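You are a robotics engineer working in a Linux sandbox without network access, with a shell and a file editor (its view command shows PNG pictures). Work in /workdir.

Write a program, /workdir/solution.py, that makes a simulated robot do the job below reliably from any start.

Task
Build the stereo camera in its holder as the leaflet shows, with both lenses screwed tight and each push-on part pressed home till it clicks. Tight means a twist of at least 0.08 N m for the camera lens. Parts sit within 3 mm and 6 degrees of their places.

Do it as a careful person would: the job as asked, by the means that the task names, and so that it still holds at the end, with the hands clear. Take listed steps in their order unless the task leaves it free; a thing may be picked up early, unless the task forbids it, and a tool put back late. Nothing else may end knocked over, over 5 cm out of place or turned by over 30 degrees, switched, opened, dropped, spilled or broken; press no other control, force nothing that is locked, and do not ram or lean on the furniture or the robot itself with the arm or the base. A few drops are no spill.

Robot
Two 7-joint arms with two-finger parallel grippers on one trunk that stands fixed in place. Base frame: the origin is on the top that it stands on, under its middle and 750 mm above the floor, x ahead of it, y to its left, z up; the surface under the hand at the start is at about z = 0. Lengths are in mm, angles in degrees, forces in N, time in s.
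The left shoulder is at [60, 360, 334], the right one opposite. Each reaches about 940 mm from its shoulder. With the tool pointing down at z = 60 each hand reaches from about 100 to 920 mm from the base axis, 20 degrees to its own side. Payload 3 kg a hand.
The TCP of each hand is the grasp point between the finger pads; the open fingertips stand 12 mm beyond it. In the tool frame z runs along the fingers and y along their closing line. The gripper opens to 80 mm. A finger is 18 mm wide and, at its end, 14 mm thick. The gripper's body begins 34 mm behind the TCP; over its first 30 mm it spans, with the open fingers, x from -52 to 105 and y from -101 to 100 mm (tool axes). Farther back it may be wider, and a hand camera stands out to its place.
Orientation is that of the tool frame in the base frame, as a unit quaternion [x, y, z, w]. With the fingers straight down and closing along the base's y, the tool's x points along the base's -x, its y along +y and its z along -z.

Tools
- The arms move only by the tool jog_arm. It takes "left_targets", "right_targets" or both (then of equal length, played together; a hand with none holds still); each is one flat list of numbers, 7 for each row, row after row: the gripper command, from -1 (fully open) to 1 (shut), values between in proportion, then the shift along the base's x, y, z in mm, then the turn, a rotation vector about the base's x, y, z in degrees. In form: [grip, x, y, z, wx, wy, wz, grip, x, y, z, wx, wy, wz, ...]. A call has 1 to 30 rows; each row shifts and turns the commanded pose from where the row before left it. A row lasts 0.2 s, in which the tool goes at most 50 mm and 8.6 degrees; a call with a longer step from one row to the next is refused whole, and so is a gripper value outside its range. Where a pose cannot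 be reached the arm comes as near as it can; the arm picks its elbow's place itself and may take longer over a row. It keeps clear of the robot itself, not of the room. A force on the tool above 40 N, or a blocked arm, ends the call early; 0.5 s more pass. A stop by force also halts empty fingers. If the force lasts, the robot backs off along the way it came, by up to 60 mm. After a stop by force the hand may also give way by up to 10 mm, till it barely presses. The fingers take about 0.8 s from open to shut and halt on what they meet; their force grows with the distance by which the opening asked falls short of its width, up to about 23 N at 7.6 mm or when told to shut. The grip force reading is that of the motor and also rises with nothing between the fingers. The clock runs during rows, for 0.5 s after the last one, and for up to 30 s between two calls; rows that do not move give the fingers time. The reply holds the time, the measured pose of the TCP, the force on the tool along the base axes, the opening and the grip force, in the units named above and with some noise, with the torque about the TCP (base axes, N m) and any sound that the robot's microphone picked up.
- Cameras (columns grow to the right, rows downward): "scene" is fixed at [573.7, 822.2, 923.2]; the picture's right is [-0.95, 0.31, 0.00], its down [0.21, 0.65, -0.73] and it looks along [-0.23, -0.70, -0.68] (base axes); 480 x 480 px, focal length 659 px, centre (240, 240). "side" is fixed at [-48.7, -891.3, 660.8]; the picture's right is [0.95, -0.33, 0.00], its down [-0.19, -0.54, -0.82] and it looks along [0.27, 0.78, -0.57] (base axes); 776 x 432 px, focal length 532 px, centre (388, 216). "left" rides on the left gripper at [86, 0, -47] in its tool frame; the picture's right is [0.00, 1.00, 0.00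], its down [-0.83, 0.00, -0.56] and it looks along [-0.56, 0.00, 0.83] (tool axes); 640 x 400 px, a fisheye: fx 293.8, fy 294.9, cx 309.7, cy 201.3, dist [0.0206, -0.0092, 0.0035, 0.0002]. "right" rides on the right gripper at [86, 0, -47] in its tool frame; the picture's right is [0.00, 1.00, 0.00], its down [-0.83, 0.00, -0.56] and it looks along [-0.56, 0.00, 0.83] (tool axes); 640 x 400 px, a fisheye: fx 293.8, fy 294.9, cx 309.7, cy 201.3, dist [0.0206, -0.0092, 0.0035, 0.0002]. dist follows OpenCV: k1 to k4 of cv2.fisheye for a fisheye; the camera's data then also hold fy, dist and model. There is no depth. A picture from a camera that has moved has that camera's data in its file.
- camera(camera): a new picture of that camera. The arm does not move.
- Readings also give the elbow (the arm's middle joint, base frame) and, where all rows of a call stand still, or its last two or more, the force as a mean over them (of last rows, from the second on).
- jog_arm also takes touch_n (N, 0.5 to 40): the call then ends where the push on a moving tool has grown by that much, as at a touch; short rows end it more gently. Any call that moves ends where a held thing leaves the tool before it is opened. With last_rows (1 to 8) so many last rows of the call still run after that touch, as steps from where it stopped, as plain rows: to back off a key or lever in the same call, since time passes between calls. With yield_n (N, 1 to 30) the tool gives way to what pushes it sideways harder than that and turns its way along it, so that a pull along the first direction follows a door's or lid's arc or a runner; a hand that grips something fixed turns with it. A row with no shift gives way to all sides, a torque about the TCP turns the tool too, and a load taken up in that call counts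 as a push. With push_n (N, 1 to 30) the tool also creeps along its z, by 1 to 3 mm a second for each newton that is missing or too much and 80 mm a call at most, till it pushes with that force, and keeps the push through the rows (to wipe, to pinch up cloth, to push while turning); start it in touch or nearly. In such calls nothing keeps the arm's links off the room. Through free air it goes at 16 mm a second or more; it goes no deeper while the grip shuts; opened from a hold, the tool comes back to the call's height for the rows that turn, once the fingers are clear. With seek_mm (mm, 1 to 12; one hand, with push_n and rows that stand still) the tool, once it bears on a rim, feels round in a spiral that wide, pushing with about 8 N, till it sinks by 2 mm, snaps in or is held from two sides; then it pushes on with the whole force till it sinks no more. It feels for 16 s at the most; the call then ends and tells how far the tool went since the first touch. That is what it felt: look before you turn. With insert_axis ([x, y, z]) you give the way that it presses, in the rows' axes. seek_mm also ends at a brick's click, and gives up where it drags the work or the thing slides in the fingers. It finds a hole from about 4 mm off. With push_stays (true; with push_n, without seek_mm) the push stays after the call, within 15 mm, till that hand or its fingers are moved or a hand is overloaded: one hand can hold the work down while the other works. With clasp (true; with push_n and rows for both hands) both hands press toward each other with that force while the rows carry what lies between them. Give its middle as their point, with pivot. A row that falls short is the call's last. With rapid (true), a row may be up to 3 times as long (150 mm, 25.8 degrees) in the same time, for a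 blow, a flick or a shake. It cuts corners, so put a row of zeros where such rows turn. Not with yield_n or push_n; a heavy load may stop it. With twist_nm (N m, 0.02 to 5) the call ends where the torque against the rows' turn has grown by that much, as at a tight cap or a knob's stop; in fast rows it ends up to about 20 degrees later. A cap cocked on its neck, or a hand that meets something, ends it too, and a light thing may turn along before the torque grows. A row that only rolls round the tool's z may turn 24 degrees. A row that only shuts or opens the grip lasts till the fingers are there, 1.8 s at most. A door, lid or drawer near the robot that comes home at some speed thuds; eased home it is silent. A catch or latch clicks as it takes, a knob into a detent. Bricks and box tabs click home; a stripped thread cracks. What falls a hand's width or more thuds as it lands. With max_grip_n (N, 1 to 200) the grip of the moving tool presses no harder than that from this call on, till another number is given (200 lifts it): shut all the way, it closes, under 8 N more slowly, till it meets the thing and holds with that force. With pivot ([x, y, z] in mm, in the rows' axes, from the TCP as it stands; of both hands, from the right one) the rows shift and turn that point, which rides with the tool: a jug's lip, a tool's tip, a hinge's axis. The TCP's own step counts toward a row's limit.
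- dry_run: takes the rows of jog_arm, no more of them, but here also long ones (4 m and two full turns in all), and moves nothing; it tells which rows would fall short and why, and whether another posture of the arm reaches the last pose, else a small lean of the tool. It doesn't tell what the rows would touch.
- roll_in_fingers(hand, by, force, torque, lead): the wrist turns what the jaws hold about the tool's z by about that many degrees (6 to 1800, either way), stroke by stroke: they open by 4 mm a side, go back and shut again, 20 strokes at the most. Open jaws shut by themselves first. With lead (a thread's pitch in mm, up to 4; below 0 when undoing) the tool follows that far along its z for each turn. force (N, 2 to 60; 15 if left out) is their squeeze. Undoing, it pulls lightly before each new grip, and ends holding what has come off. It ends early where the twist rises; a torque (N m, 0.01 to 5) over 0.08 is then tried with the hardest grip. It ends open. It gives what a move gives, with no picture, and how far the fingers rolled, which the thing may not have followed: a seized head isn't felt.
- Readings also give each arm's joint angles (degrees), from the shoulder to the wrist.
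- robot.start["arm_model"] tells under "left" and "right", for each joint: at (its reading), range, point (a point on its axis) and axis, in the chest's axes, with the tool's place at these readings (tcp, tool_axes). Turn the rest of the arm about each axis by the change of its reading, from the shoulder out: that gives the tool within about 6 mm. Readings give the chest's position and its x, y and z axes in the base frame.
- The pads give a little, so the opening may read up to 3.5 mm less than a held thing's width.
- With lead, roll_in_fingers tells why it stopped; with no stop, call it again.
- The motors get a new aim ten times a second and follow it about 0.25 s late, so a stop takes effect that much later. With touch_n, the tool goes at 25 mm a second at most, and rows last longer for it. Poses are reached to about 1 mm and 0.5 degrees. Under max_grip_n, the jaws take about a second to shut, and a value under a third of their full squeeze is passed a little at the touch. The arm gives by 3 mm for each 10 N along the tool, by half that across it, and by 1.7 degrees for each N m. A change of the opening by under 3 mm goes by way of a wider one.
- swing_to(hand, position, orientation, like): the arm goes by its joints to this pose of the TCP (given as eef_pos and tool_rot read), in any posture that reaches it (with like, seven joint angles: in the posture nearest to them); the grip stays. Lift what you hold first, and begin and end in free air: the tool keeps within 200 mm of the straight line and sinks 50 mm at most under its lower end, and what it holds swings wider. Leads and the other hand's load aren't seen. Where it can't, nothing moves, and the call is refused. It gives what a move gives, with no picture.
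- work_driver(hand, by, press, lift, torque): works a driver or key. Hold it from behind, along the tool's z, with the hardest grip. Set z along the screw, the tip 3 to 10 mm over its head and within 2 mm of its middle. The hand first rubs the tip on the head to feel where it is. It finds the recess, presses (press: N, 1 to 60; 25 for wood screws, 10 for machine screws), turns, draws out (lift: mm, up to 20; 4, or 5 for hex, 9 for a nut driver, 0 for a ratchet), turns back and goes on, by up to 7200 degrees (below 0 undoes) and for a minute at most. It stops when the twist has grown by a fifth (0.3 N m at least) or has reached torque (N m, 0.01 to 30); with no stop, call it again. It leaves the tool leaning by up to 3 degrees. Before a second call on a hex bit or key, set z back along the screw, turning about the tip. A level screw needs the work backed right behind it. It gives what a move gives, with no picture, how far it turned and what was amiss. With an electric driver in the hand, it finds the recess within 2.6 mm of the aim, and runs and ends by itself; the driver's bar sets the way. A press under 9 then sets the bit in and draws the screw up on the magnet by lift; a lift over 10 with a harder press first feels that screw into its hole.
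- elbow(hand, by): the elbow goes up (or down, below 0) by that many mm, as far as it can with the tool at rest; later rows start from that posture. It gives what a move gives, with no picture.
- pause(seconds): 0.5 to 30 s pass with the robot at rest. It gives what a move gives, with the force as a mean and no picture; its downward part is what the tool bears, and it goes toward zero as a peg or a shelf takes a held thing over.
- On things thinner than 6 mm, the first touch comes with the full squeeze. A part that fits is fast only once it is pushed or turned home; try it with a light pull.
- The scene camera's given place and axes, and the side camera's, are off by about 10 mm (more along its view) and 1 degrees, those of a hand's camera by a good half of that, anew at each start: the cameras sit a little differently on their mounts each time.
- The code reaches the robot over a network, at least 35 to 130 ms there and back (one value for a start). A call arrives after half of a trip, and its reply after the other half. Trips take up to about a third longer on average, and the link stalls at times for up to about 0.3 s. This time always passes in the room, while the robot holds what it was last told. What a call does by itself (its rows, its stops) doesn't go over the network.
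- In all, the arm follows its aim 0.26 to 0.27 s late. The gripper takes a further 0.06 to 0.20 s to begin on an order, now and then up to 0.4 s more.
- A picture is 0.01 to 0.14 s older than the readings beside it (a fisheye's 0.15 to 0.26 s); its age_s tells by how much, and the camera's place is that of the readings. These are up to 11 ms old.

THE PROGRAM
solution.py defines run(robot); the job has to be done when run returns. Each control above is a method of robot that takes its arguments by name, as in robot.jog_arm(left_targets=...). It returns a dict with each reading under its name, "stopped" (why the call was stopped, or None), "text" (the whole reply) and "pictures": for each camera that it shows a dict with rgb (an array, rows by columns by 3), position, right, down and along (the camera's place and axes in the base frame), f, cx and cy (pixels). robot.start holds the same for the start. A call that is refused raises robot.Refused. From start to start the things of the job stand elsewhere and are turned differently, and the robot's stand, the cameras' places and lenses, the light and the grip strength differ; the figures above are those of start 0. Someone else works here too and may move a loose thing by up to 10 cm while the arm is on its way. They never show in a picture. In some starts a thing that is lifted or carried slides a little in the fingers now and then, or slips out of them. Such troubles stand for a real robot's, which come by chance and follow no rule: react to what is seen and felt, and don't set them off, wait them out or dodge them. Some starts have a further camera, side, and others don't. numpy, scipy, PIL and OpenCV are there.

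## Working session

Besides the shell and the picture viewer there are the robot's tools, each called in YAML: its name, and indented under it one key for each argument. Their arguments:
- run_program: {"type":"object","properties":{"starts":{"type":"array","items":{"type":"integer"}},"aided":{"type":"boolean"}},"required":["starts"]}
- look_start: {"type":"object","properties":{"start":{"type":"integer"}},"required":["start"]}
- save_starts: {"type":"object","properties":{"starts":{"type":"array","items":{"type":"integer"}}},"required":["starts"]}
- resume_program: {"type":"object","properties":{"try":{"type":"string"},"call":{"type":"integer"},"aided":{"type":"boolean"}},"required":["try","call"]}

Start 0 reads:
time: 0.0
left_eef_pos: [592.4, -36.0, 299.4]
left_tool_rot: [0.0, 1.0, 0.0, 0.0]
left_contact_force: [-0.3, 0.3, 0.0]
left_moment: [-0.04, 0.01, -0.02]
left_grip_width: 79.7
left_grip_force: 0.1
left_joint angles: [32.2, 21.7, 5.2, 93.8, -2.1, 64.5, 38.0]
left_elbow: [217.4, 249.9, 596.4]
right_eef_pos: [335.4, -520.5, 305.1]
right_tool_rot: [0.0, 1.0, 0.0, 0.0]
right_contact_force: [0.7, -0.5, -0.1]
right_moment: [0.0, 0.0, -0.02]
right_grip_width: 79.7
right_grip_force: 0.1
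right_joint angles: [-34.5, -41.1, 4.2, 160.1, 3.1, 61.0, -32.9]
right_elbow: [-56.0, -273.9, 626.2]
chest position: [-0.1, -0.1, 334.0]
chest axes: [[1.0, 0.0004, 0.0], [-0.0004, 1.0, 0.0], [0.0, 0.0, 1.0]]
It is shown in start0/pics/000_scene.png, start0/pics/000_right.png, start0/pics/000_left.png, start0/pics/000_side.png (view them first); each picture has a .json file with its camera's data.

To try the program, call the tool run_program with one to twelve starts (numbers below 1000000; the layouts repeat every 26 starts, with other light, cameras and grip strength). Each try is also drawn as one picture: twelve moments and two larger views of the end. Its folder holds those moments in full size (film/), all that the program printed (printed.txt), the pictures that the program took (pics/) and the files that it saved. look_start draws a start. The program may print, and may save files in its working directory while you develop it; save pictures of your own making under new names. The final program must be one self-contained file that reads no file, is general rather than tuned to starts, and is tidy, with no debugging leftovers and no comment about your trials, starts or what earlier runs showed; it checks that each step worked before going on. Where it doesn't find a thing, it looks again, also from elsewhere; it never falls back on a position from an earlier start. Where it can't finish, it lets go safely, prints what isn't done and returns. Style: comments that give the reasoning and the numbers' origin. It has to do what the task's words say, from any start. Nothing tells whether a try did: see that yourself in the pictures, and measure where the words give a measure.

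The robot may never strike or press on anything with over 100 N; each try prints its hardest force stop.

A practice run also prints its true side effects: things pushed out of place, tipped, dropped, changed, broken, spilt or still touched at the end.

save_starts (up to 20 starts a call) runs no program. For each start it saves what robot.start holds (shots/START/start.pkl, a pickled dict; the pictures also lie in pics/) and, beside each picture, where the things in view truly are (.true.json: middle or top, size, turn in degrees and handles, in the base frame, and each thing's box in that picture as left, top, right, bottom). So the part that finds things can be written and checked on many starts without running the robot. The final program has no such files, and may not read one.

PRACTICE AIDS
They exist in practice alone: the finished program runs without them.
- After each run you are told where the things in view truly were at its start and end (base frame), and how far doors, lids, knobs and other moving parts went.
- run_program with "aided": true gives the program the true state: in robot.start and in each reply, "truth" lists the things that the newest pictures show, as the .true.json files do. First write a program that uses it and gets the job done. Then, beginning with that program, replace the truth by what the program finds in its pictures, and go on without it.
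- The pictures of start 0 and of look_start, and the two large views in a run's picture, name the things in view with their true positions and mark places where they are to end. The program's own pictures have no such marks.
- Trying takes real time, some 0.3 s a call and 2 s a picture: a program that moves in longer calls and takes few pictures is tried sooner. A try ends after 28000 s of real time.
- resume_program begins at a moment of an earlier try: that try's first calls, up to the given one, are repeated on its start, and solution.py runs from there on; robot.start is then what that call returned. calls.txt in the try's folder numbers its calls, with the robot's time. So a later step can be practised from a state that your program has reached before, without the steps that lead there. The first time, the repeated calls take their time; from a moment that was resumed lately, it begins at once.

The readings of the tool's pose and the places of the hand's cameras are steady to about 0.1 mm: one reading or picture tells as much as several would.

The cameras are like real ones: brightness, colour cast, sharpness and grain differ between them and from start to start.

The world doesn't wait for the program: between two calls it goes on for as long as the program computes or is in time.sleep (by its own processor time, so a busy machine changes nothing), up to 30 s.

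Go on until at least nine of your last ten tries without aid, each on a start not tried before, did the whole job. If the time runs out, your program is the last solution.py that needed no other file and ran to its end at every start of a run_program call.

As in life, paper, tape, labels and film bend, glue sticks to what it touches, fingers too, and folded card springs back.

```bash
cd /workdir; ls -laR . | head -60; for f in start0/pics/*.json; do echo $f; cat $f; echo; done; nproc; free -g; python3 -V; pip list 2>/dev/null
```

```text
.:
total 16
drwxr-xr-x  4 agent agent 4096 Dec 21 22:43 .
drwxr-xr-x 22 root  root  4096 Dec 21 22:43 ..
drwxr-xr-x  2 agent agent 4096 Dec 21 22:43 pics
drwxr-xr-x  3 agent agent 4096 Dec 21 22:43 start0

./pics:
total 8
drwxr-xr-x 2 agent agent 4096 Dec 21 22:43 .
drwxr-xr-x 4 agent agent 4096 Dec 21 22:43 ..

./start0:
total 12
drwxr-xr-x 3 agent agent 4096 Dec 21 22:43 .
drwxr-xr-x 4 agent agent 4096 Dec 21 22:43 ..
drwxr-xr-x 2 agent agent 4096 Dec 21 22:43 pics

./start0/pics:
total 1484
drwxr-xr-x 2 agent agent   4096 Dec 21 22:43 .
drwxr-xr-x 3 agent agent   4096 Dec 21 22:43 ..
-rw-r--r-- 1 agent agent    269 Jan  1  1970 000_left.json
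-rw-r--r-- 1 agent agent 357603 Jan  1  1970 000_left.png
-rw-r--r-- 1 agent agent    271 Jan  1  1970 000_right.json
-rw-r--r-- 1 agent agent 332876 Jan  1  1970 000_right.png
-rw-r--r-- 1 agent agent    195 Jan  1  1970 000_scene.json
-rw-r--r-- 1 agent agent 335734 Jan  1  1970 000_scene.png
-rw-r--r-- 1 agent agent    196 Jan  1  1970 000_side.json
-rw-r--r-- 1 agent agent 461875 Jan  1  1970 000_side.png
start0/pics/000_left.json
{"position": [506.0, -35.7, 346.3], "right": [-0.0011, 1.0, -0.0006], "down": [0.8269, 0.0012, 0.5623], "along": [0.5623, 0.0001, -0.8269], "f": 293.8, "cx": 309.7, "cy": 201.3, "fy": 294.9, "dist": [0.0206, -0.0092, 0.0035, 0.0002], "model": "fisheye", "age_s": 0.202}
start0/pics/000_right.json
{"position": [250.4, -518.8, 352.6], "right": [-0.0009, 1.0, -0.0008], "down": [0.8267, 0.0012, 0.5626], "along": [0.5626, -0.0002, -0.8267], "f": 293.8, "cx": 309.7, "cy": 201.3, "fy": 294.9, "dist": [0.0206, -0.0092, 0.0035, 0.0002], "model": "fisheye", "age_s": 0.259}
start0/pics/000_scene.json
{"position": [573.7, 822.2, 923.2], "right": [-0.9501, 0.3119, 0.0], "down": [0.2119, 0.6454, -0.7339], "along": [-0.2289, -0.6972, -0.6793], "f": 659.4, "cx": 240.0, "cy": 240.0, "age_s": 0.061}
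start0/pics/000_side.json
{"position": [-48.7, -891.3, 660.8], "right": [0.9454, -0.3259, 0.0], "down": [-0.1859, -0.5395, -0.8212], "along": [0.2676, 0.7764, -0.5706], "f": 532.1, "cx": 388.0, "cy": 216.0, "age_s": 0.085}
2
               total        used        free      shared  buff/cache   available
Mem:               3           0           3           0           0           3
Swap:              0           0           0
Python 3.13.15
```

View /workdir/start0/pics/000_scene.png

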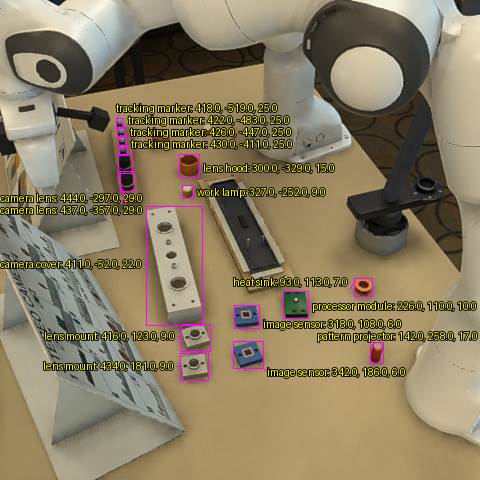

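View /workdir/start0/pics/000_right.png

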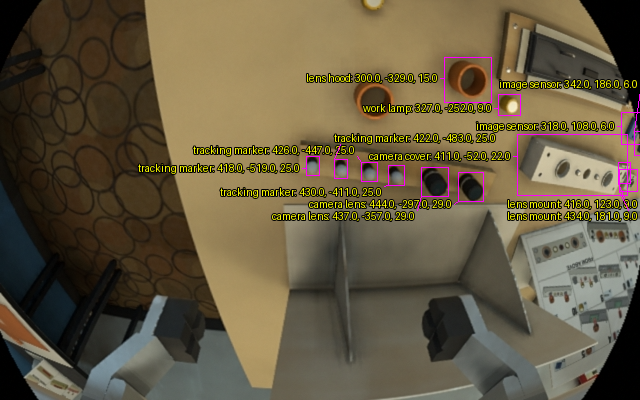

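View /workdir/start0/pics/000_left.png

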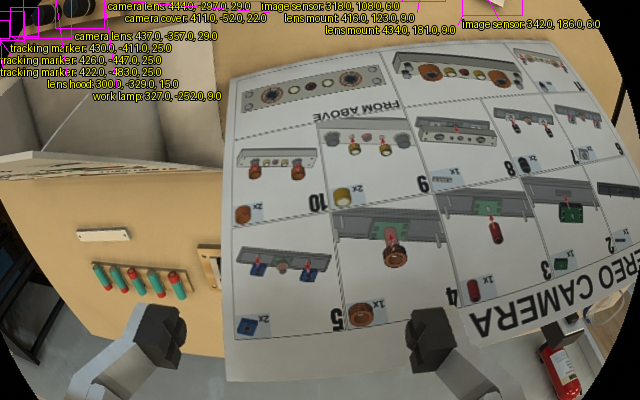

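View /workdir/start0/pics/000_side.png

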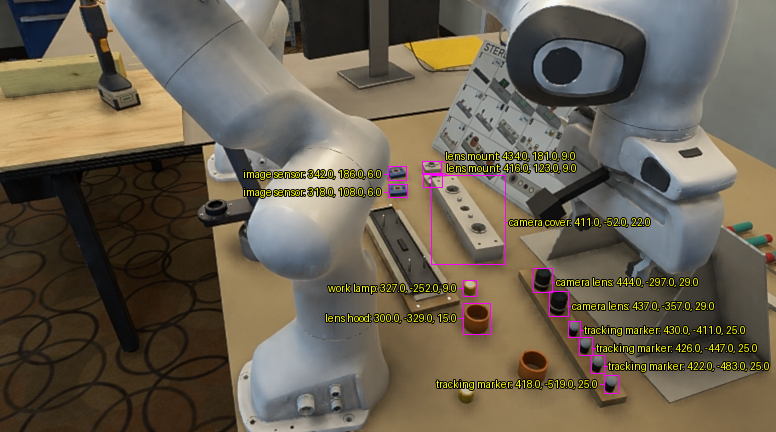

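save_starts:
  starts: [0,1,2,3,4,5,6,7,8,9,10,11,12]

```text
shots/0: start.pkl, pics/000_scene.true.json, pics/000_right.true.json, pics/000_left.true.json, pics/000_side.true.json
shots/1: start.pkl, pics/000_scene.true.json, pics/000_right.true.json, pics/000_left.true.json, pics/000_side.true.json
shots/2: start.pkl, pics/000_scene.true.json, pics/000_right.true.json, pics/000_left.true.json, pics/000_side.true.json
shots/3: start.pkl, pics/000_scene.true.json, pics/000_right.true.json, pics/000_left.true.json, pics/000_side.true.json
shots/4: start.pkl, pics/000_scene.true.json, pics/000_right.true.json, pics/000_left.true.json, pics/000_side.true.json
shots/5: start.pkl, pics/000_scene.true.json, pics/000_right.true.json, pics/000_left.true.json, pics/000_side.true.json
shots/6: start.pkl, pics/000_scene.true.json, pics/000_right.true.json, pics/000_left.true.json, pics/000_side.true.json
shots/7: start.pkl, pics/000_scene.true.json, pics/000_right.true.json, pics/000_left.true.json, pics/000_side.true.json
shots/8: start.pkl, pics/000_scene.true.json, pics/000_right.true.json, pics/000_left.true.json, pics/000_side.true.json
shots/9: start.pkl, pics/000_scene.true.json, pics/000_right.true.json, pics/000_left.true.json, pics/000_side.true.json
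shots/10: start.pkl, pics/000_scene.true.json, pics/000_right.true.json, pics/000_left.true.json, pics/000_side.true.json
shots/11: start.pkl, pics/000_scene.true.json, pics/000_right.true.json, pics/000_left.true.json, pics/000_side.true.json
shots/12: start.pkl, pics/000_scene.true.json, pics/000_right.true.json, pics/000_left.true.json, pics/000_side.true.json
```

```bash
cd /workdir; cat shots/0/pics/000_scene.true.json; echo; cat shots/0/pics/000_right.true.json; echo; python3 -c "
import pickle
d=pickle.load(open('shots/0/start.pkl','rb'))
for k,v in d.items():
    if k=='pictures':
        for c,p in v.items(): print(c,{a:(b if a!='rgb' else b.shape) for a,b in p.items()})
    else: print(k,repr(v))
"
```

```text
{"time_s": 0.0, "things": [{"name": "heat sink", "centre": [93.0, 113.0, 7.0], "size": [32.0, 32.0, 14.0], "yaw": -83.0, "tilt": 0, "foot_top_z": [0.0, 14.0], "box": [354, 278, 372, 296]}, {"name": "image sensor", "centre": [318.0, 108.0, 6.0], "size": [38.0, 40.0, 11.0], "yaw": -102.0, "tilt": 0, "foot_top_z": [0.0, 11.0], "box": [234, 305, 259, 328]}, {"name": "lens mount", "centre": [416.0, 123.0, 9.0], "size": [38.0, 40.0, 17.0], "yaw": -89.0, "tilt": 0, "foot_top_z": [0.0, 17.0], "box": [181, 324, 210, 351]}, {"name": "image sensor", "centre": [342.0, 186.0, 6.0], "size": [38.0, 40.0, 11.0], "yaw": -89.0, "tilt": 0, "foot_top_z": [0.0, 11.0], "box": [233, 341, 263, 368]}, {"name": "lens mount", "centre": [434.0, 181.0, 9.0], "size": [38.0, 40.0, 17.0], "yaw": -98.0, "tilt": 0, "foot_top_z": [0.0, 17.0], "box": [180, 353, 208, 380]}, {"name": "tracking marker", "centre": [430.0, -411.0, 25.0], "size": [16.0, 16.0, 37.0], "yaw": -97.0, "tilt": 0, "foot_top_z": [6.0, 43.0], "box": [119, 145, 127, 155]}, {"name": "tracking marker", "centre": [426.0, -447.0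, 25.0], "size": [16.0, 16.0, 37.0], "yaw": -97.0, "tilt": 0, "foot_top_z": [6.0, 43.0], "box": [118, 136, 126, 147]}, {"name": "tracking marker", "centre": [422.0, -483.0, 25.0], "size": [16.0, 16.0, 37.0], "yaw": -97.0, "tilt": 0, "foot_top_z": [6.0, 43.0], "box": [117, 127, 124, 137]}, {"name": "tracking marker", "centre": [418.0, -519.0, 25.0], "size": [16.0, 16.0, 37.0], "yaw": -97.0, "tilt": 0, "foot_top_z": [6.0, 43.0], "box": [116, 118, 123, 128]}, {"name": "processor module", "centre": [226.0, 110.0, 10.0], "size": [54.0, 40.0, 20.0], "yaw": -108.0, "tilt": 0, "foot_top_z": [0.0, 20.0], "box": [283, 291, 308, 318]}, {"name": "pattern projector", "centre": [142.0, 258.0, 17.0], "size": [18.0, 18.0, 34.0], "yaw": -117.0, "tilt": 0, "foot_top_z": [0.0, 34.0], "box": [370, 342, 383, 363]}, {"name": "camera lens", "centre": [444.0, -297.0, 29.0], "size": [26.0, 26.0, 42.0], "yaw": -97.0, "tilt": 0, "foot_top_z": [8.0, 50.0], "box": [120, 171, 134, 191]}, {"name": "camera lens", "centre": [437.0, -357.0, 29.0], "size": [26.0, 26.0, 42.0], "yaw": -97.0, "tilt": 0, "foot_top_z": [8.0, 50.0], "box": [118, 154, 132, 173]}, {"name": "camera cover", "centre": [411.0, -52.0, 22.0], "size": [270.0, 58.0, 43.0], "yaw": -95.0, "tilt": 0, "foot_top_z": [0.0, 43.0], "box": [146, 206, 202, 325]}, {"name": "lens hood", "centre": [300.0, -329.0, 15.0], "size": [42.0, 42.0, 30.0], "yaw": -84.0, "tilt": 0, "foot_top_z": [0.0, 30.0], "box": [179, 154, 199, 177]}, {"name": "work lamp", "centre": [327.0, -252.0, 9.0], "size": [22.0, 22.0, 18.0], "yaw": -98.0, "tilt": 0, "foot_top_z": [0.0, 18.0], "box": [182, 185, 193, 198]}]}
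{"time_s": 0.0, "things": [{"name": "heat sink", "centre": [93.0, 113.0, 7.0], "size": [32.0, 32.0, 14.0], "yaw": -83.0, "tilt": 0, "foot_top_z": [0.0, 14.0]}, {"name": "image sensor", "centre": [318.0, 108.0, 6.0], "size": [38.0, 40.0, 11.0], "yaw": -102.0, "tilt": 0, "foot_top_z": [0.0, 11.0], "box": [621, 112, 645, 144]}, {"name": "lens mount", "centre": [416.0, 123.0, 9.0], "size": [38.0, 40.0, 17.0], "yaw": -89.0, "tilt": 0, "foot_top_z": [0.0, 17.0], "box": [618, 162, 630, 183]}, {"name": "image sensor", "centre": [342.0, 186.0, 6.0], "size": [38.0, 40.0, 11.0], "yaw": -89.0, "tilt": 0, "foot_top_z": [0.0, 11.0], "box": [634, 131, 647, 155]}, {"name": "lens mount", "centre": [434.0, 181.0, 9.0], "size": [38.0, 40.0, 17.0], "yaw": -98.0, "tilt": 0, "foot_top_z": [0.0, 17.0], "box": [619, 169, 637, 191]}, {"name": "tracking marker", "centre": [430.0, -411.0, 25.0], "size": [16.0, 16.0, 37.0], "yaw": -97.0, "tilt": 0, "foot_top_z": [6.0, 43.0], "box": [388, 165, 404, 185]}, {"name": "tracking marker", "centre": [426.0, -447.0, 25.0], "size": [16.0, 16.0, 37.0], "yaw": -97.0, "tilt": 0, "foot_top_z": [6.0, 43.0], "box": [361, 162, 377, 181]}, {"name": "tracking marker", "centre": [422.0, -483.0, 25.0], "size": [16.0, 16.0, 37.0], "yaw": -97.0, "tilt": 0, "foot_top_z": [6.0, 43.0], "box": [334, 159, 347, 178]}, {"name": "tracking marker", "centre": [418.0, -519.0, 25.0], "size": [16.0, 16.0, 37.0], "yaw": -97.0, "tilt": 0, "foot_top_z": [6.0, 43.0], "box": [306, 156, 319, 175]}, {"name": "processor module", "centre": [226.0, 110.0, 10.0], "size": [54.0, 40.0, 20.0], "yaw": -108.0, "tilt": 0, "foot_top_z": [0.0, 20.0]}, {"name": "pattern projector", "centre": [142.0, 258.0, 17.0], "size": [18.0, 18.0, 34.0], "yaw": -117.0, "tilt": 0, "foot_top_z": [0.0, 34.0]}, {"name":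 "camera lens", "centre": [444.0, -297.0, 29.0], "size": [26.0, 26.0, 42.0], "yaw": -97.0, "tilt": 0, "foot_top_z": [8.0, 50.0], "box": [458, 172, 483, 201]}, {"name": "camera lens", "centre": [437.0, -357.0, 29.0], "size": [26.0, 26.0, 42.0], "yaw": -97.0, "tilt": 0, "foot_top_z": [8.0, 50.0], "box": [421, 167, 448, 196]}, {"name": "camera cover", "centre": [411.0, -52.0, 22.0], "size": [270.0, 58.0, 43.0], "yaw": -95.0, "tilt": 0, "foot_top_z": [0.0, 43.0], "box": [517, 134, 627, 195]}, {"name": "lens hood", "centre": [300.0, -329.0, 15.0], "size": [42.0, 42.0, 30.0], "yaw": -84.0, "tilt": 0, "foot_top_z": [0.0, 30.0], "box": [444, 57, 491, 102]}, {"name": "work lamp", "centre": [327.0, -252.0, 9.0], "size": [22.0, 22.0, 18.0], "yaw": -98.0, "tilt": 0, "foot_top_z": [0.0, 18.0], "box": [498, 94, 520, 115]}]}
stopped None
text 'time: 0.0\nleft_eef_pos: [592.4, -36.0, 299.4]\nleft_tool_rot: [0.0, 1.0, 0.0, 0.0]\nleft_contact_force: [-0.3, 0.3, 0.0]\nleft_moment: [-0.04, 0.01, -0.02]\nleft_grip_width: 79.7\nleft_grip_force: 0.1\nleft_joint angles: [32.2, 21.7, 5.2, 93.8, -2.1, 64.5, 38.0]\nleft_elbow: [217.4, 249.9, 596.4]\nright_eef_pos: [335.4, -520.5, 305.1]\nright_tool_rot: [0.0, 1.0, 0.0, 0.0]\nright_contact_force: [0.7, -0.5, -0.1]\nright_moment: [0.0, 0.0, -0.02]\nright_grip_width: 79.7\nright_grip_force: 0.1\nright_joint angles: [-34.5, -41.1, 4.2, 160.1, 3.1, 61.0, -32.9]\nright_elbow: [-56.0, -273.9, 626.2]\nchest position: [-0.1, -0.1, 334.0]\nchest axes: [[1.0, 0.0004, 0.0], [-0.0004, 1.0, 0.0], [0.0, 0.0, 1.0]]'
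time 0.0
left_eef_pos [592.4, -36.0, 299.4]
left_tool_rot [0.0, 1.0, 0.0, 0.0]
left_contact_force [-0.3, 0.3, 0.0]
left_moment [-0.04, 0.01, -0.02]
left_grip_width 79.7
left_grip_force 0.1
left_joint angles [32.2, 21.7, 5.2, 93.8, -2.1, 64.5, 38.0]
left_elbow [217.4, 249.9, 596.4]
right_eef_pos [335.4, -520.5, 305.1]
right_tool_rot [0.0, 1.0, 0.0, 0.0]
right_contact_force [0.7, -0.5, -0.1]
right_moment [0.0, 0.0, -0.02]
right_grip_width 79.7
right_grip_force 0.1
right_joint angles [-34.5, -41.1, 4.2, 160.1, 3.1, 61.0, -32.9]
right_elbow [-56.0, -273.9, 626.2]
chest position [-0.1, -0.1, 334.0]
chest axes [[1.0, 0.0004, 0.0], [-0.0004, 1.0, 0.0], [0.0, 0.0, 1.0]]
scene {'position': array([573.7, 822.2, 923.2]), 'right': array([-0.9501,  0.3119,  0.    ]), 'down': array([ 0.2119,  0.6454, -0.7339]), 'along': array([-0.2289, -0.6972, -0.6793]), 'f': 659.4, 'cx': 240.0, 'cy': 240.0, 'age_s': 0.061, 'rgb': (480, 480, 3)}
right {'position': array([ 250.4, -518.8,  352.6]), 'right': array([-9.e-04,  1.e+00, -8.e-04]), 'down': array([0.8267, 0.0012, 0.5626]), 'along': array([ 5.626e-01, -2.000e-04, -8.267e-01]), 'f': 293.8, 'cx': 309.7, 'cy': 201.3, 'fy': 294.9, 'dist': array([ 0.0206, -0.0092,  0.0035,  0.0002]), 'model': 'fisheye', 'age_s': 0.259, 'rgb': (400, 640, 3)}
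left {'position': array([506. , -35.7, 346.3]), 'right': array([-1.1e-03,  1.0e+00, -6.0e-04]), 'down': array([0.8269, 0.0012, 0.5623]), 'along': array([ 5.623e-01,  1.000e-04, -8.269e-01]), 'f': 293.8, 'cx': 309.7, 'cy': 201.3, 'fy': 294.9, 'dist': array([ 0.0206, -0.0092,  0.0035,  0.0002]), 'model': 'fisheye', 'age_s': 0.202, 'rgb': (400, 640, 3)}
side {'position': array([ -48.7, -891.3,  660.8]), 'right': array([ 0.9454, -0.3259,  0.    ]), 'down': array([-0.1859, -0.5395, -0.8212]), 'along': array([ 0.2676,  0.7764, -0.5706]), 'f': 532.1, 'cx': 388.0, 'cy': 216.0, 'age_s': 0.085, 'rgb': (432, 776, 3)}
arm_model {'left': {'at': [32.23, 21.73, 5.18, 93.83, -2.12, 64.53, 37.97], 'range': [[-164.0, 164.0], [-99.0, 99.0], [-164.0, 164.0], [6.0, 174.0], [-164.0, 164.0], [-33.0, 179.0], [-209.0, 119.0]], 'point': [[60.0, 360.0, 0.0], [60.0, 360.0, 0.0], [159.0, 297.6, 293.6], [219.6, 250.6, 263.2], [522.8, 18.0, 172.5], [522.8, 18.0, 172.5], [592.2, -36.1, 65.5]], 'axis': [[0.0, 0.0, -1.0], [0.5333, 0.8459, 0.0], [-0.3132, 0.1975, -0.9289], [0.602, 0.7978, -0.0334], [-0.7119, 0.5553, 0.4299], [0.615, 0.7885, 0.0], [0.0, 0.0001, 1.0]], 'slides': [False, False, False, False, False, False, False], 'tcp': [592.2, -36.1, -34.5], 'tool_axes': [[-1.0, -0.0004, 0.0], [-0.0004, 1.0, -0.0001], [0.0, -0.0001, -1.0]]}, 'right': {'at': [-34.51, -41.15, 4.18, 160.08, 3.14, 61.03, -32.91], 'range': [[-164.0, 164.0], [-99.0, 99.0], [-164.0, 164.0], [6.0, 174.0], [-164.0, 164.0], [-33.0, 179.0], [-209.0, 119.0]], 'point': [[60.0, -360.0, 0.0], [60.0, -360.0, 0.0], [-111.3, -242.2, 238.0], [-56.9, -272.3, 292.1], [261.2, -472.6, 178.2], [261.2, -472.6, 178.2], [335.1, -520.4, 71.2]], 'axis': [[0.0, 0.0, 1.0], [0.5666, 0.824, 0.0], [-0.5422, 0.3728, 0.753], [0.5199, 0.8529, -0.0479], [0.7347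, -0.4751, -0.4843], [0.543, 0.8397, 0.0], [0.0001, 0.0, -1.0]], 'slides': [False, False, False, False, False, False, False], 'tcp': [335.1, -520.4, -28.8], 'tool_axes': [[-1.0, -0.0004, -0.0001], [-0.0004, 1.0, 0.0], [0.0001, 0.0, -1.0]]}}
```

save_starts:
  starts: [13,14,15,16,17,18,19,20,21,22,23,24,25]

```text
shots/13: start.pkl, pics/000_scene.true.json, pics/000_right.true.json, pics/000_left.true.json, pics/000_side.true.json
shots/14: start.pkl, pics/000_scene.true.json, pics/000_right.true.json, pics/000_left.true.json, pics/000_side.true.json
shots/15: start.pkl, pics/000_scene.true.json, pics/000_right.true.json, pics/000_left.true.json, pics/000_side.true.json
shots/16: start.pkl, pics/000_scene.true.json, pics/000_right.true.json, pics/000_left.true.json, pics/000_side.true.json
shots/17: start.pkl, pics/000_scene.true.json, pics/000_right.true.json, pics/000_left.true.json, pics/000_side.true.json
shots/18: start.pkl, pics/000_scene.true.json, pics/000_right.true.json, pics/000_left.true.json, pics/000_side.true.json
shots/19: start.pkl, pics/000_scene.true.json, pics/000_right.true.json, pics/000_left.true.json, pics/000_side.true.json
shots/20: start.pkl, pics/000_scene.true.json, pics/000_right.true.json, pics/000_left.true.json, pics/000_side.true.json
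shots/21: start.pkl, pics/000_scene.true.json, pics/000_right.true.json, pics/000_left.true.json, pics/000_side.true.json
shots/22: start.pkl, pics/000_scene.true.json, pics/000_right.true.json, pics/000_left.true.json, pics/000_side.true.json
shots/23: start.pkl, pics/000_scene.true.json, pics/000_right.true.json, pics/000_left.true.json, pics/000_side.true.json
shots/24: start.pkl, pics/000_scene.true.json, pics/000_right.true.json, pics/000_left.true.json, pics/000_side.true.json
shots/25: start.pkl, pics/000_scene.true.json, pics/000_right.true.json, pics/000_left.true.json, pics/000_side.true.json
```

```bash
cd /workdir; mkdir -p v; cat > /tmp/m.py <<'E'
import pickle, numpy as np, cv2, json
ims=[]
for s in range(26):
    d=pickle.load(open(f'shots/{s}/start.pkl','rb'))
    print(s,list(d['pictures']),d['left_eef_pos'],d['right_eef_pos'],d['left_tool_rot'],d['right_tool_rot'],d['pictures']['scene']['position'],d['pictures']['scene']['f'],d['chest position'])
    im=d['pictures']['scene']['rgb'][:,:,::-1].copy()
    cv2.putText(im,str(s),(5,25),0,0.8,(0,255,255),2)
    ims.append(im)
for k in range(0,26,9):
    L=ims[k:k+9]
    while len(L)<9: L.append(np.zeros_like(ims[0]))
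    cv2.imwrite(f'v/scenes{k}.png',np.vstack([np.hstack(L[i:i+3]) for i in (0,3,6)]))
E
python3 /tmp/m.py
```

```text
0 ['scene', 'right', 'left', 'side'] [592.4, -36.0, 299.4] [335.4, -520.5, 305.1] [0.0, 1.0, 0.0, 0.0] [0.0, 1.0, 0.0, 0.0] [573.7 822.2 923.2] 659.4 [-0.1, -0.1, 334.0]
1 ['scene', 'right', 'left', 'side'] [460.1, 517.4, 353.0] [485.1, 7.5, 301.8] [0.0, 1.0, 0.0, 0.0] [0.0, 1.0, 0.0, 0.0] [115.5 894.9 822.7] 445.9 [-0.2, -0.1, 333.9]
2 ['scene', 'right', 'left', 'side'] [558.2, 41.3, 340.2] [374.8, -419.2, 297.2] [0.0, 1.0, 0.0, 0.0] [0.0, 1.0, 0.0, 0.0] [ 738.4 -515.7  855.3] 412.7 [-0.1, 0.2, 334.3]
3 ['scene', 'right', 'left', 'side'] [666.1, 11.5, 317.7] [439.7, -501.3, 323.0] [0.0, 1.0, 0.0, 0.0] [0.0, 1.0, 0.0, 0.0] [579.2 607.6 729.3] 554.3 [0.1, 0.0, 334.0]
4 ['scene', 'right', 'left', 'side'] [593.1, -83.2, 290.2] [399.9, -441.8, 274.9] [0.0, 1.0, 0.0, 0.0] [0.0, 1.0, 0.0, 0.0] [1107.   302.1 1496.3] 659.4 [0.1, 0.1, 334.0]
5 ['scene', 'right', 'left', 'side'] [556.0, -29.0, 324.9] [445.1, -506.4, 356.9] [0.0, 1.0, 0.0, 0.0] [0.0, 1.0, 0.0, 0.0] [308.4 594.8 760. ] 482.3 [0.0, 0.1, 334.1]
6 ['scene', 'right', 'left', 'side'] [542.3, 99.4, 319.1] [399.2, -275.5, 258.9] [0.0, 1.0, 0.0, 0.0] [0.0, 1.0, 0.0, 0.0] [ 975.1 -771.1 1461.5] 659.4 [-0.1, -0.3, 333.9]
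7 ['scene', 'right', 'left', 'side'] [530.1, 105.6, 309.8] [511.2, -435.6, 253.0] [0.0, 1.0, 0.0, 0.0] [0.0, 1.0, 0.0, 0.0] [ 346.4 -774.6  770. ] 510.3 [-0.2, -0.1, 334.0]
8 ['scene', 'right', 'left', 'side'] [655.6, 16.3, 353.9] [409.8, -451.1, 356.8] [0.0, 1.0, 0.0, 0.0] [-0.001, 1.0, 0.0, 0.0] [ 816.5 -946.6 1040.4] 659.4 [-0.1, -0.1, 333.9]
9 ['scene', 'right', 'left', 'side'] [534.7, 18.2, 251.0] [312.6, -419.7, 352.3] [0.0, 1.0, 0.0, 0.0] [-0.001, 1.0, 0.0, 0.0] [ 698.6 -516.9  912.7] 446.3 [-0.0, 0.1, 333.9]
10 ['scene', 'right', 'left', 'side'] [496.0, 453.4, 265.3] [532.1, 12.2, 315.4] [0.0, 1.0, 0.0, 0.0] [0.0, 1.0, 0.0, 0.0] [ 194.8 1299.7  915. ] 614.0 [-0.1, -0.0, 334.1]
11 ['scene', 'right', 'left', 'side'] [596.2, -92.1, 348.3] [446.1, -502.4, 332.3] [0.0, 1.0, 0.001, 0.001] [0.0, 1.0, 0.0, 0.0] [473.9 476.9 896.2] 521.2 [-0.0, -0.0, 333.9]
12 ['scene', 'right', 'left', 'side'] [95.1, 778.4, 342.4] [485.0, -1.5, 269.0] [0.0, 1.0, 0.0, 0.0] [0.0, 1.0, 0.0, 0.0] [-645.2  745.8 1092.2] 659.4 [-0.1, -0.0, 334.0]
13 ['scene', 'right', 'left', 'side'] [557.2, -55.2, 356.5] [419.9, -551.2, 314.8] [0.0, 1.0, 0.0, 0.0] [0.0, 1.0, 0.0, 0.0] [-101.4  -17.4  872.9] 240.9 [-0.3, 0.1, 334.0]
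14 ['scene', 'right', 'left', 'side'] [513.5, 102.2, 351.5] [569.6, -367.0, 352.0] [-0.001, 1.0, 0.0, 0.0] [0.0, 1.0, 0.0, 0.0] [ 149.7 -819.6  643.3] 515.9 [-0.1, -0.1, 334.0]
15 ['scene', 'right', 'left', 'side'] [485.1, 9.6, 251.4] [379.2, -503.4, 349.4] [-0.001, 1.0, 0.0, 0.0] [0.0, 1.0, 0.0, 0.0] [  213.2 -1235.5   821.5] 659.4 [-0.1, -0.1, 334.2]
16 ['scene', 'right', 'left', 'side'] [559.3, -38.4, 265.7] [437.0, -523.6, 274.9] [0.0, 1.0, 0.0, 0.0] [0.0, 1.0, 0.0, 0.0] [435.3 670.3 620.4] 510.7 [-0.0, 0.0, 334.0]
17 ['scene', 'right', 'left', 'side'] [557.6, -50.0, 341.6] [456.9, -492.5, 247.4] [0.0, 1.0, 0.0, 0.0] [0.0, 1.0, 0.0, 0.0] [471.8 532.4 725.7] 479.7 [0.1, 0.0, 334.0]
18 ['scene', 'right', 'left', 'side'] [568.5, -49.7, 308.6] [452.8, -496.2, 301.2] [0.0, 1.0, 0.0, 0.0] [0.0, 1.0, 0.0, 0.0] [470.  884.1 978.7] 659.4 [0.1, 0.0, 333.9]
19 ['scene', 'right', 'left', 'side'] [634.6, 115.0, 297.7] [493.0, -424.9, 316.7] [0.0, 1.0, 0.0, 0.0] [0.0, 1.0, 0.0, 0.0] [-8.97e+01 -8.00e-01  8.80e+02] 185.5 [-0.1, 0.2, 334.2]
20 ['scene', 'right', 'left', 'side'] [638.2, 158.4, 307.4] [469.3, -307.5, 304.0] [0.0, 1.0, 0.0, 0.0] [0.0, 1.0, 0.0, 0.0] [ 165.4 1132.4  791.8] 525.7 [-0.1, 0.1, 333.9]
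21 ['scene', 'right', 'left', 'side'] [468.6, 481.1, 301.0] [512.7, 48.5, 342.6] [0.0, 1.0, 0.0, 0.0] [0.0, 1.0, 0.0, 0.0] [ 431.6 -872.4  843.2] 659.4 [-0.2, 0.1, 334.1]
22 ['scene', 'right', 'left', 'side'] [618.9, -41.1, 294.6] [380.4, -395.5, 326.1] [-0.001, 1.0, 0.0, 0.0] [0.0, 1.0, 0.0, 0.0] [-95.1 -11.  876.4] 232.0 [0.2, -0.2, 333.9]
23 ['scene', 'right', 'left', 'side'] [548.3, 112.6, 248.3] [511.5, -367.6, 270.1] [0.0, 1.0, 0.0, 0.0] [0.0, 1.0, 0.0, 0.0] [-92.    4.2 878.1] 185.6 [-0.1, -0.0, 334.0]
24 ['scene', 'right', 'left', 'side'] [628.5, 137.8, 341.2] [440.9, -344.8, 266.4] [-0.001, 1.0, 0.0, 0.0] [0.0, 1.0, 0.0, 0.0] [-97.2   6.  874.3] 183.6 [-0.2, -0.1, 334.0]
25 ['scene', 'right', 'left', 'side'] [435.3, 511.4, 335.7] [604.5, 16.1, 324.0] [0.0, 1.0, 0.0, 0.0] [0.0, 1.0, 0.0, 0.0] [ 437.  -582.9  625.2] 491.2 [-0.1, 0.0, 334.1]
```

View /workdir/v/scenes0.png

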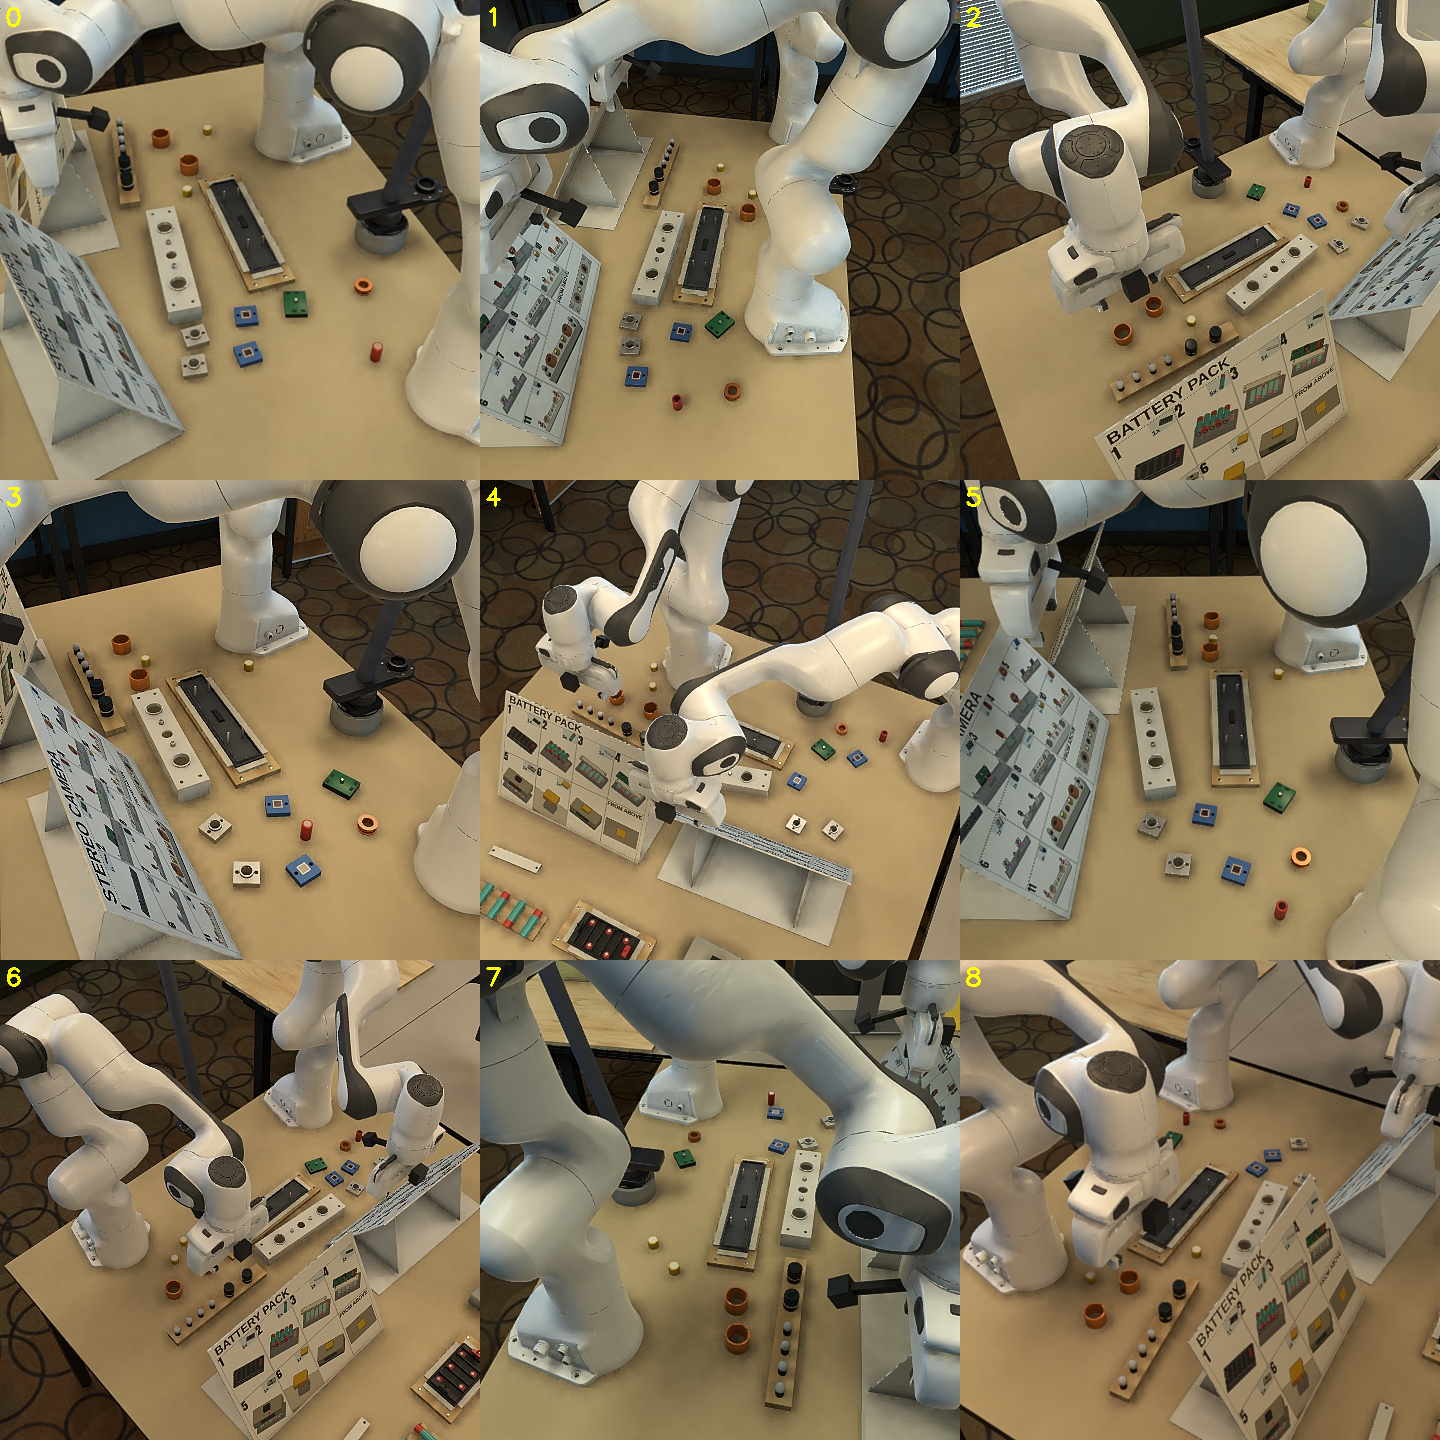

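View /workdir/v/scenes9.png

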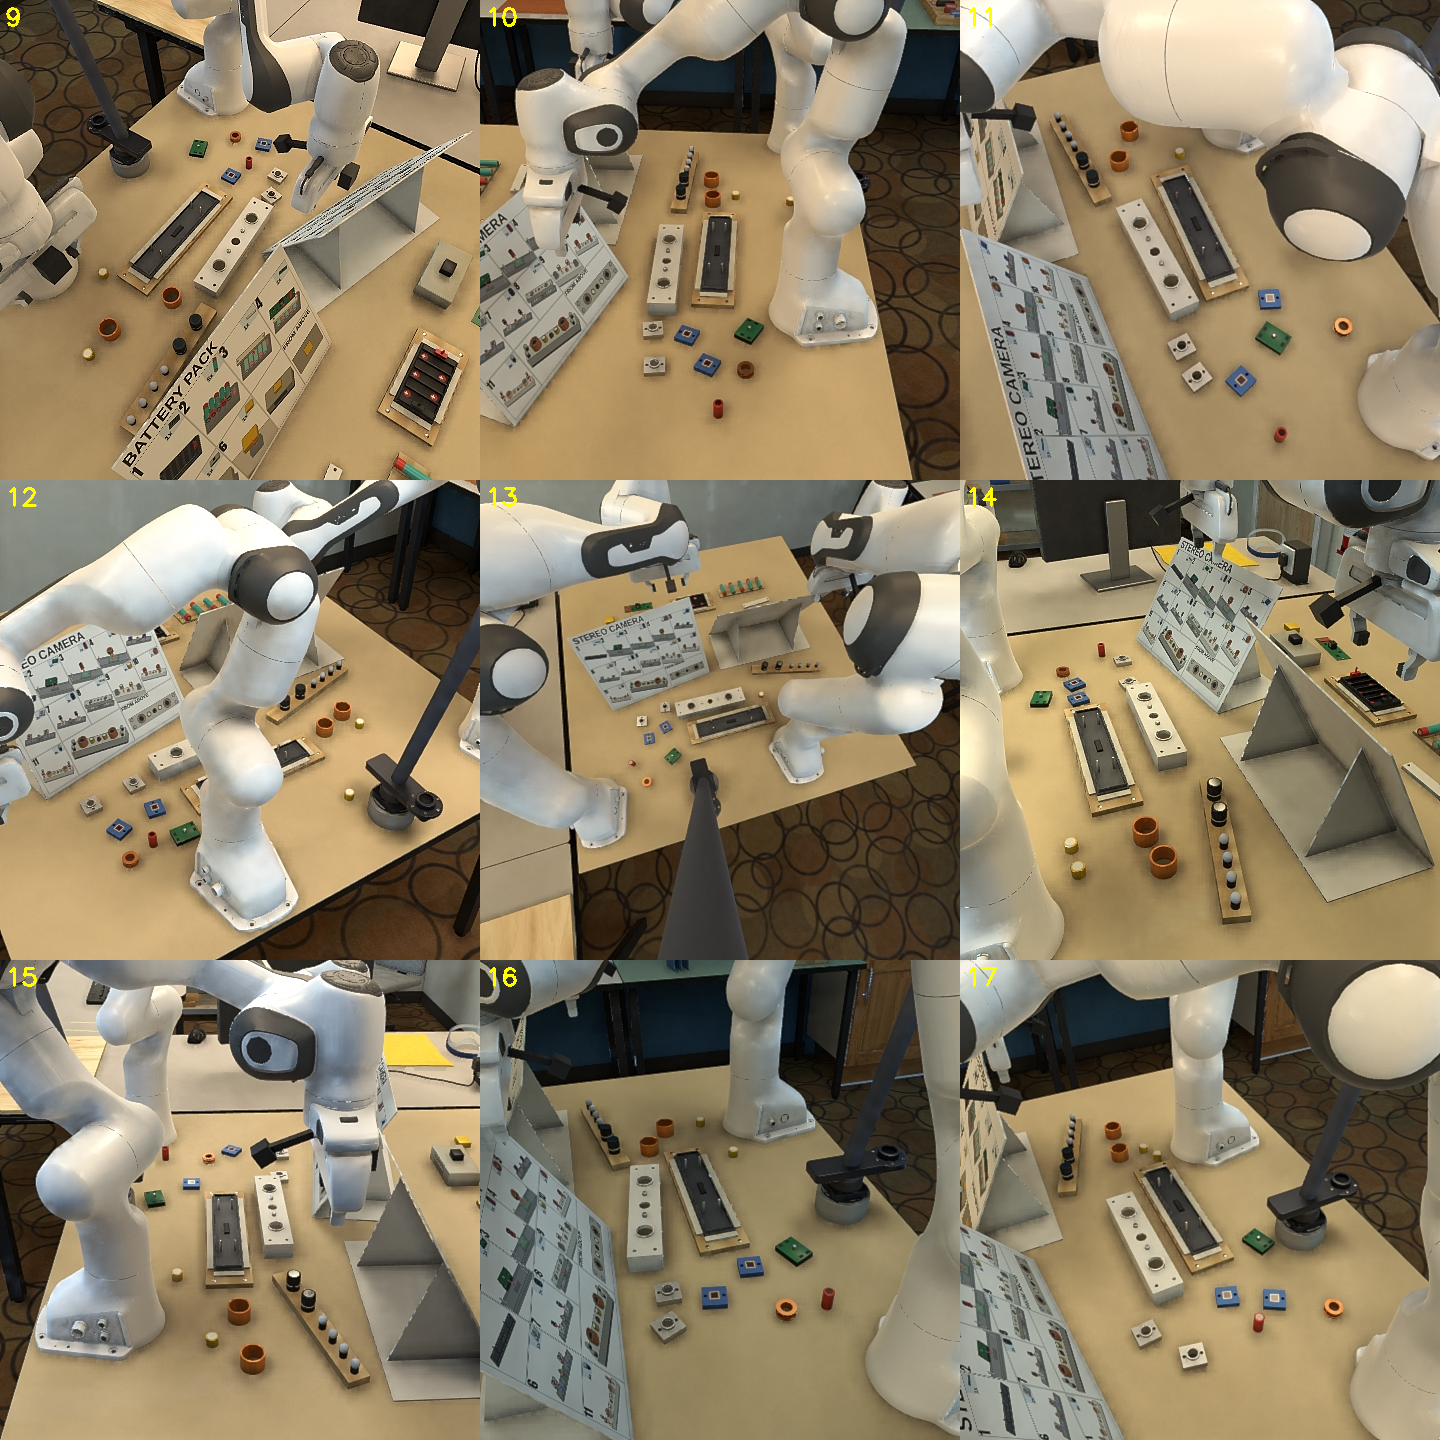

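View /workdir/v/scenes18.png

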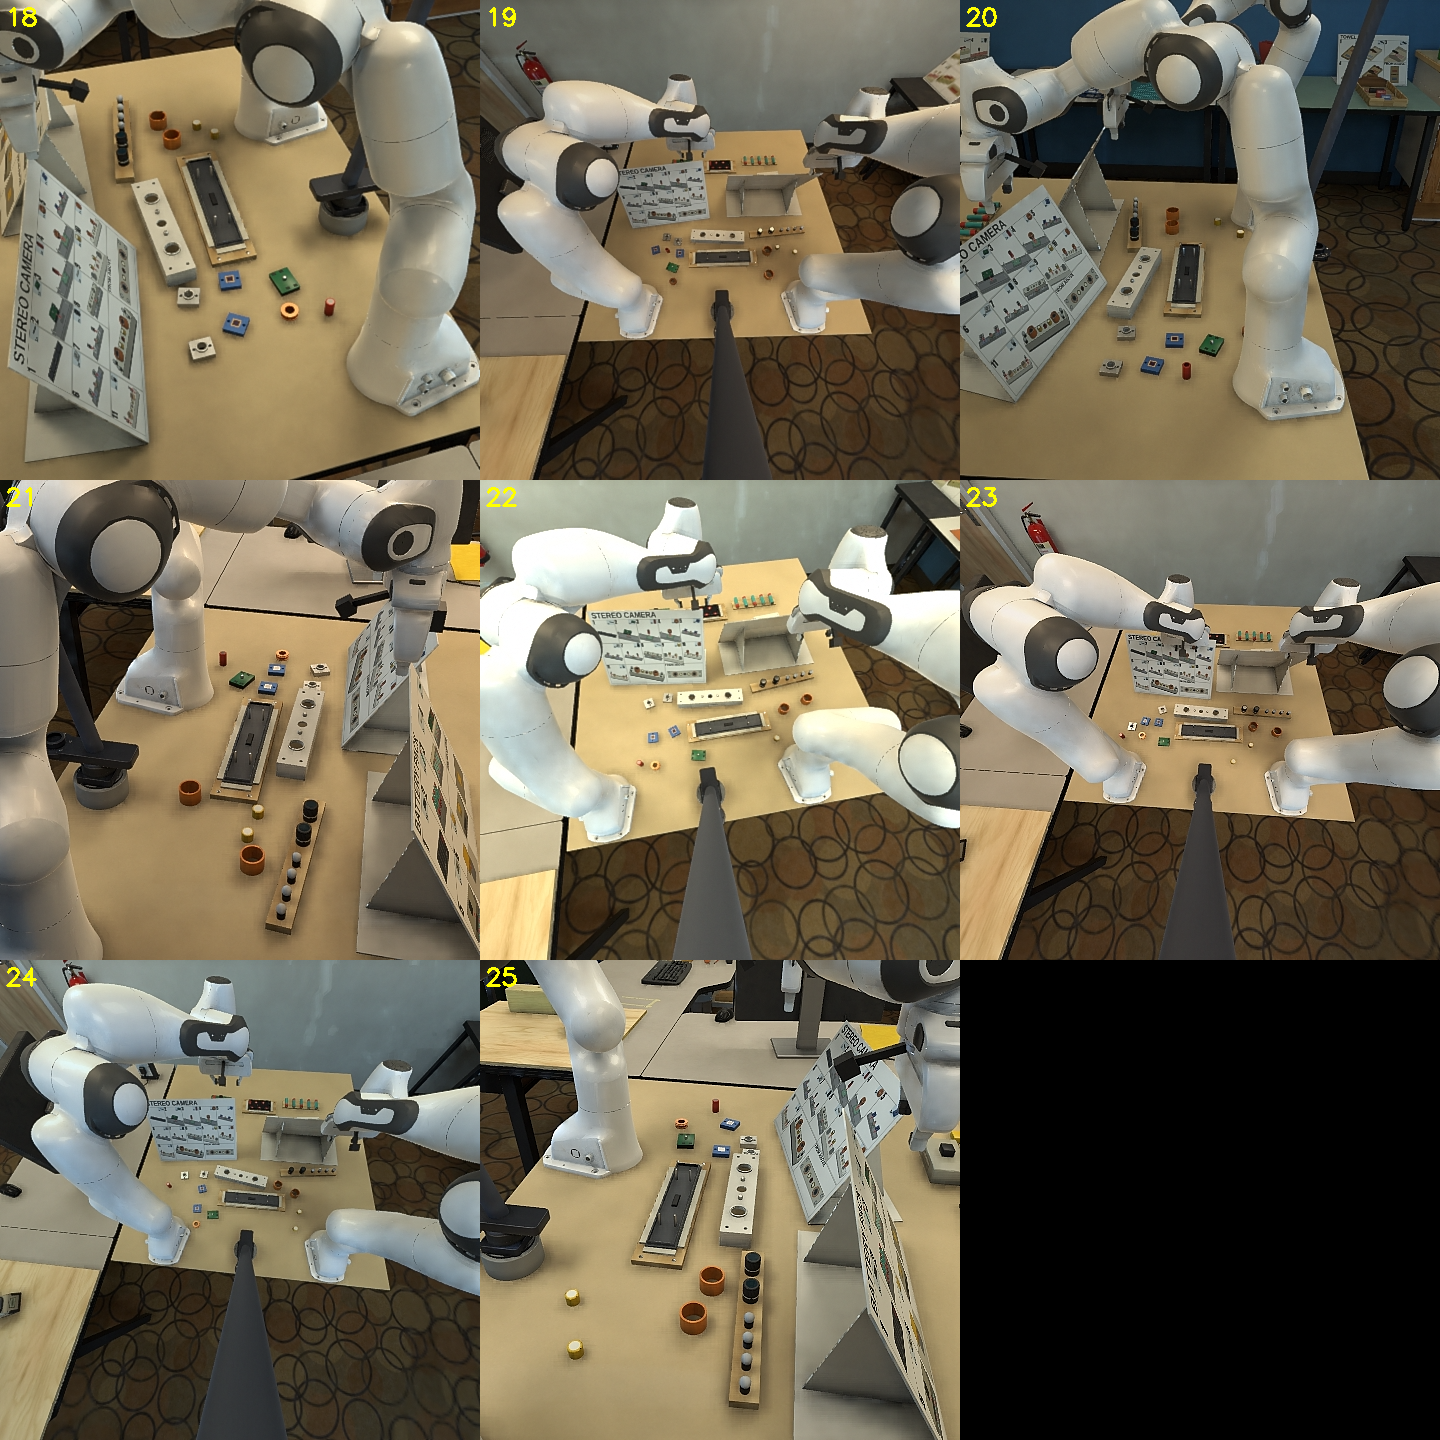

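```bash
cd /workdir; cat > /tmp/m.py <<'E'
import json,glob,numpy as np, collections
D=collections.defaultdict(list)
for s in range(26):
    T={}
    for f in glob.glob(f'shots/{s}/pics/*.true.json'):
        for t in json.load(open(f))['things']:
            T[(t['name'],tuple(t['centre']))]=t
    c=collections.Counter(k[0] for k in T)
    print(s,len(T),{k:v for k,v in c.items() if k not in ()} if s<1 else '', [k for k in c if k not in D] if s else '')
    for k,t in T.items(): D[k[0]].append(t['centre']+[t['yaw']]+t['size'])
np.set_printoptions(suppress=True,linewidth=200)
for k,v in D.items():
    v=np.array(v); print(k,len(v),v.min(0),v.max(0))
E
python3 /tmp/m.py
```

```text
0 16 {'heat sink': 1, 'image sensor': 2, 'lens mount': 2, 'tracking marker': 4, 'processor module': 1, 'pattern projector': 1, 'camera lens': 2, 'camera cover': 1, 'lens hood': 1, 'work lamp': 1} 
1 16  []
2 16  []
3 16  []
4 16  []
5 16  []
6 16  []
7 16  []
8 16  []
9 16  []
10 16  []
11 16  []
12 16  []
13 16  []
14 16  []
15 16  []
16 16  []
17 16  []
18 16  []
19 16  []
20 16  []
21 16  []
22 16  []
23 16  []
24 16  []
25 16  []
heat sink 26 [  51.  102.    7. -124.   32.   32.   14.] [283. 566.   7. -52.  32.  32.  14.]
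image sensor 52 [ 123.   58.    6. -124.   38.   40.   11.] [342. 551.   6. -55.  38.  40.  11.]
lens mount 52 [ 256.   73.    9. -118.   38.   40.   17.] [439. 545.   9. -56.  38.  40.  17.]
tracking marker 104 [ 314. -582.   25. -107.   16.   16.   37.] [453. -92.  25. -71.  16.  16.  37.]
processor module 26 [  85.  -11.   10. -126.   54.   40.   20.] [226. 449.  10. -57.  54.  40.  20.]
pattern projector 26 [  33.  158.   17. -126.   18.   18.   34.] [336. 629.  17. -53.  18.  18.  34.]
camera lens 52 [ 329. -423.   29. -107.   26.   26.   42.] [444.  23.  29. -71.  26.  26.  42.]
camera cover 26 [ 298. -129.   22. -100.  270.   58.   43.] [418. 250.  22. -75. 270.  58.  43.]
lens hood 26 [ 157. -400.   15. -116.   42.   42.   30.] [353.  53.  15. -63.  42.  42.  30.]
work lamp 26 [  73. -432.    9. -129.   22.   22.   18.] [346.  49.   9. -57.  22.  22.  18.]
```

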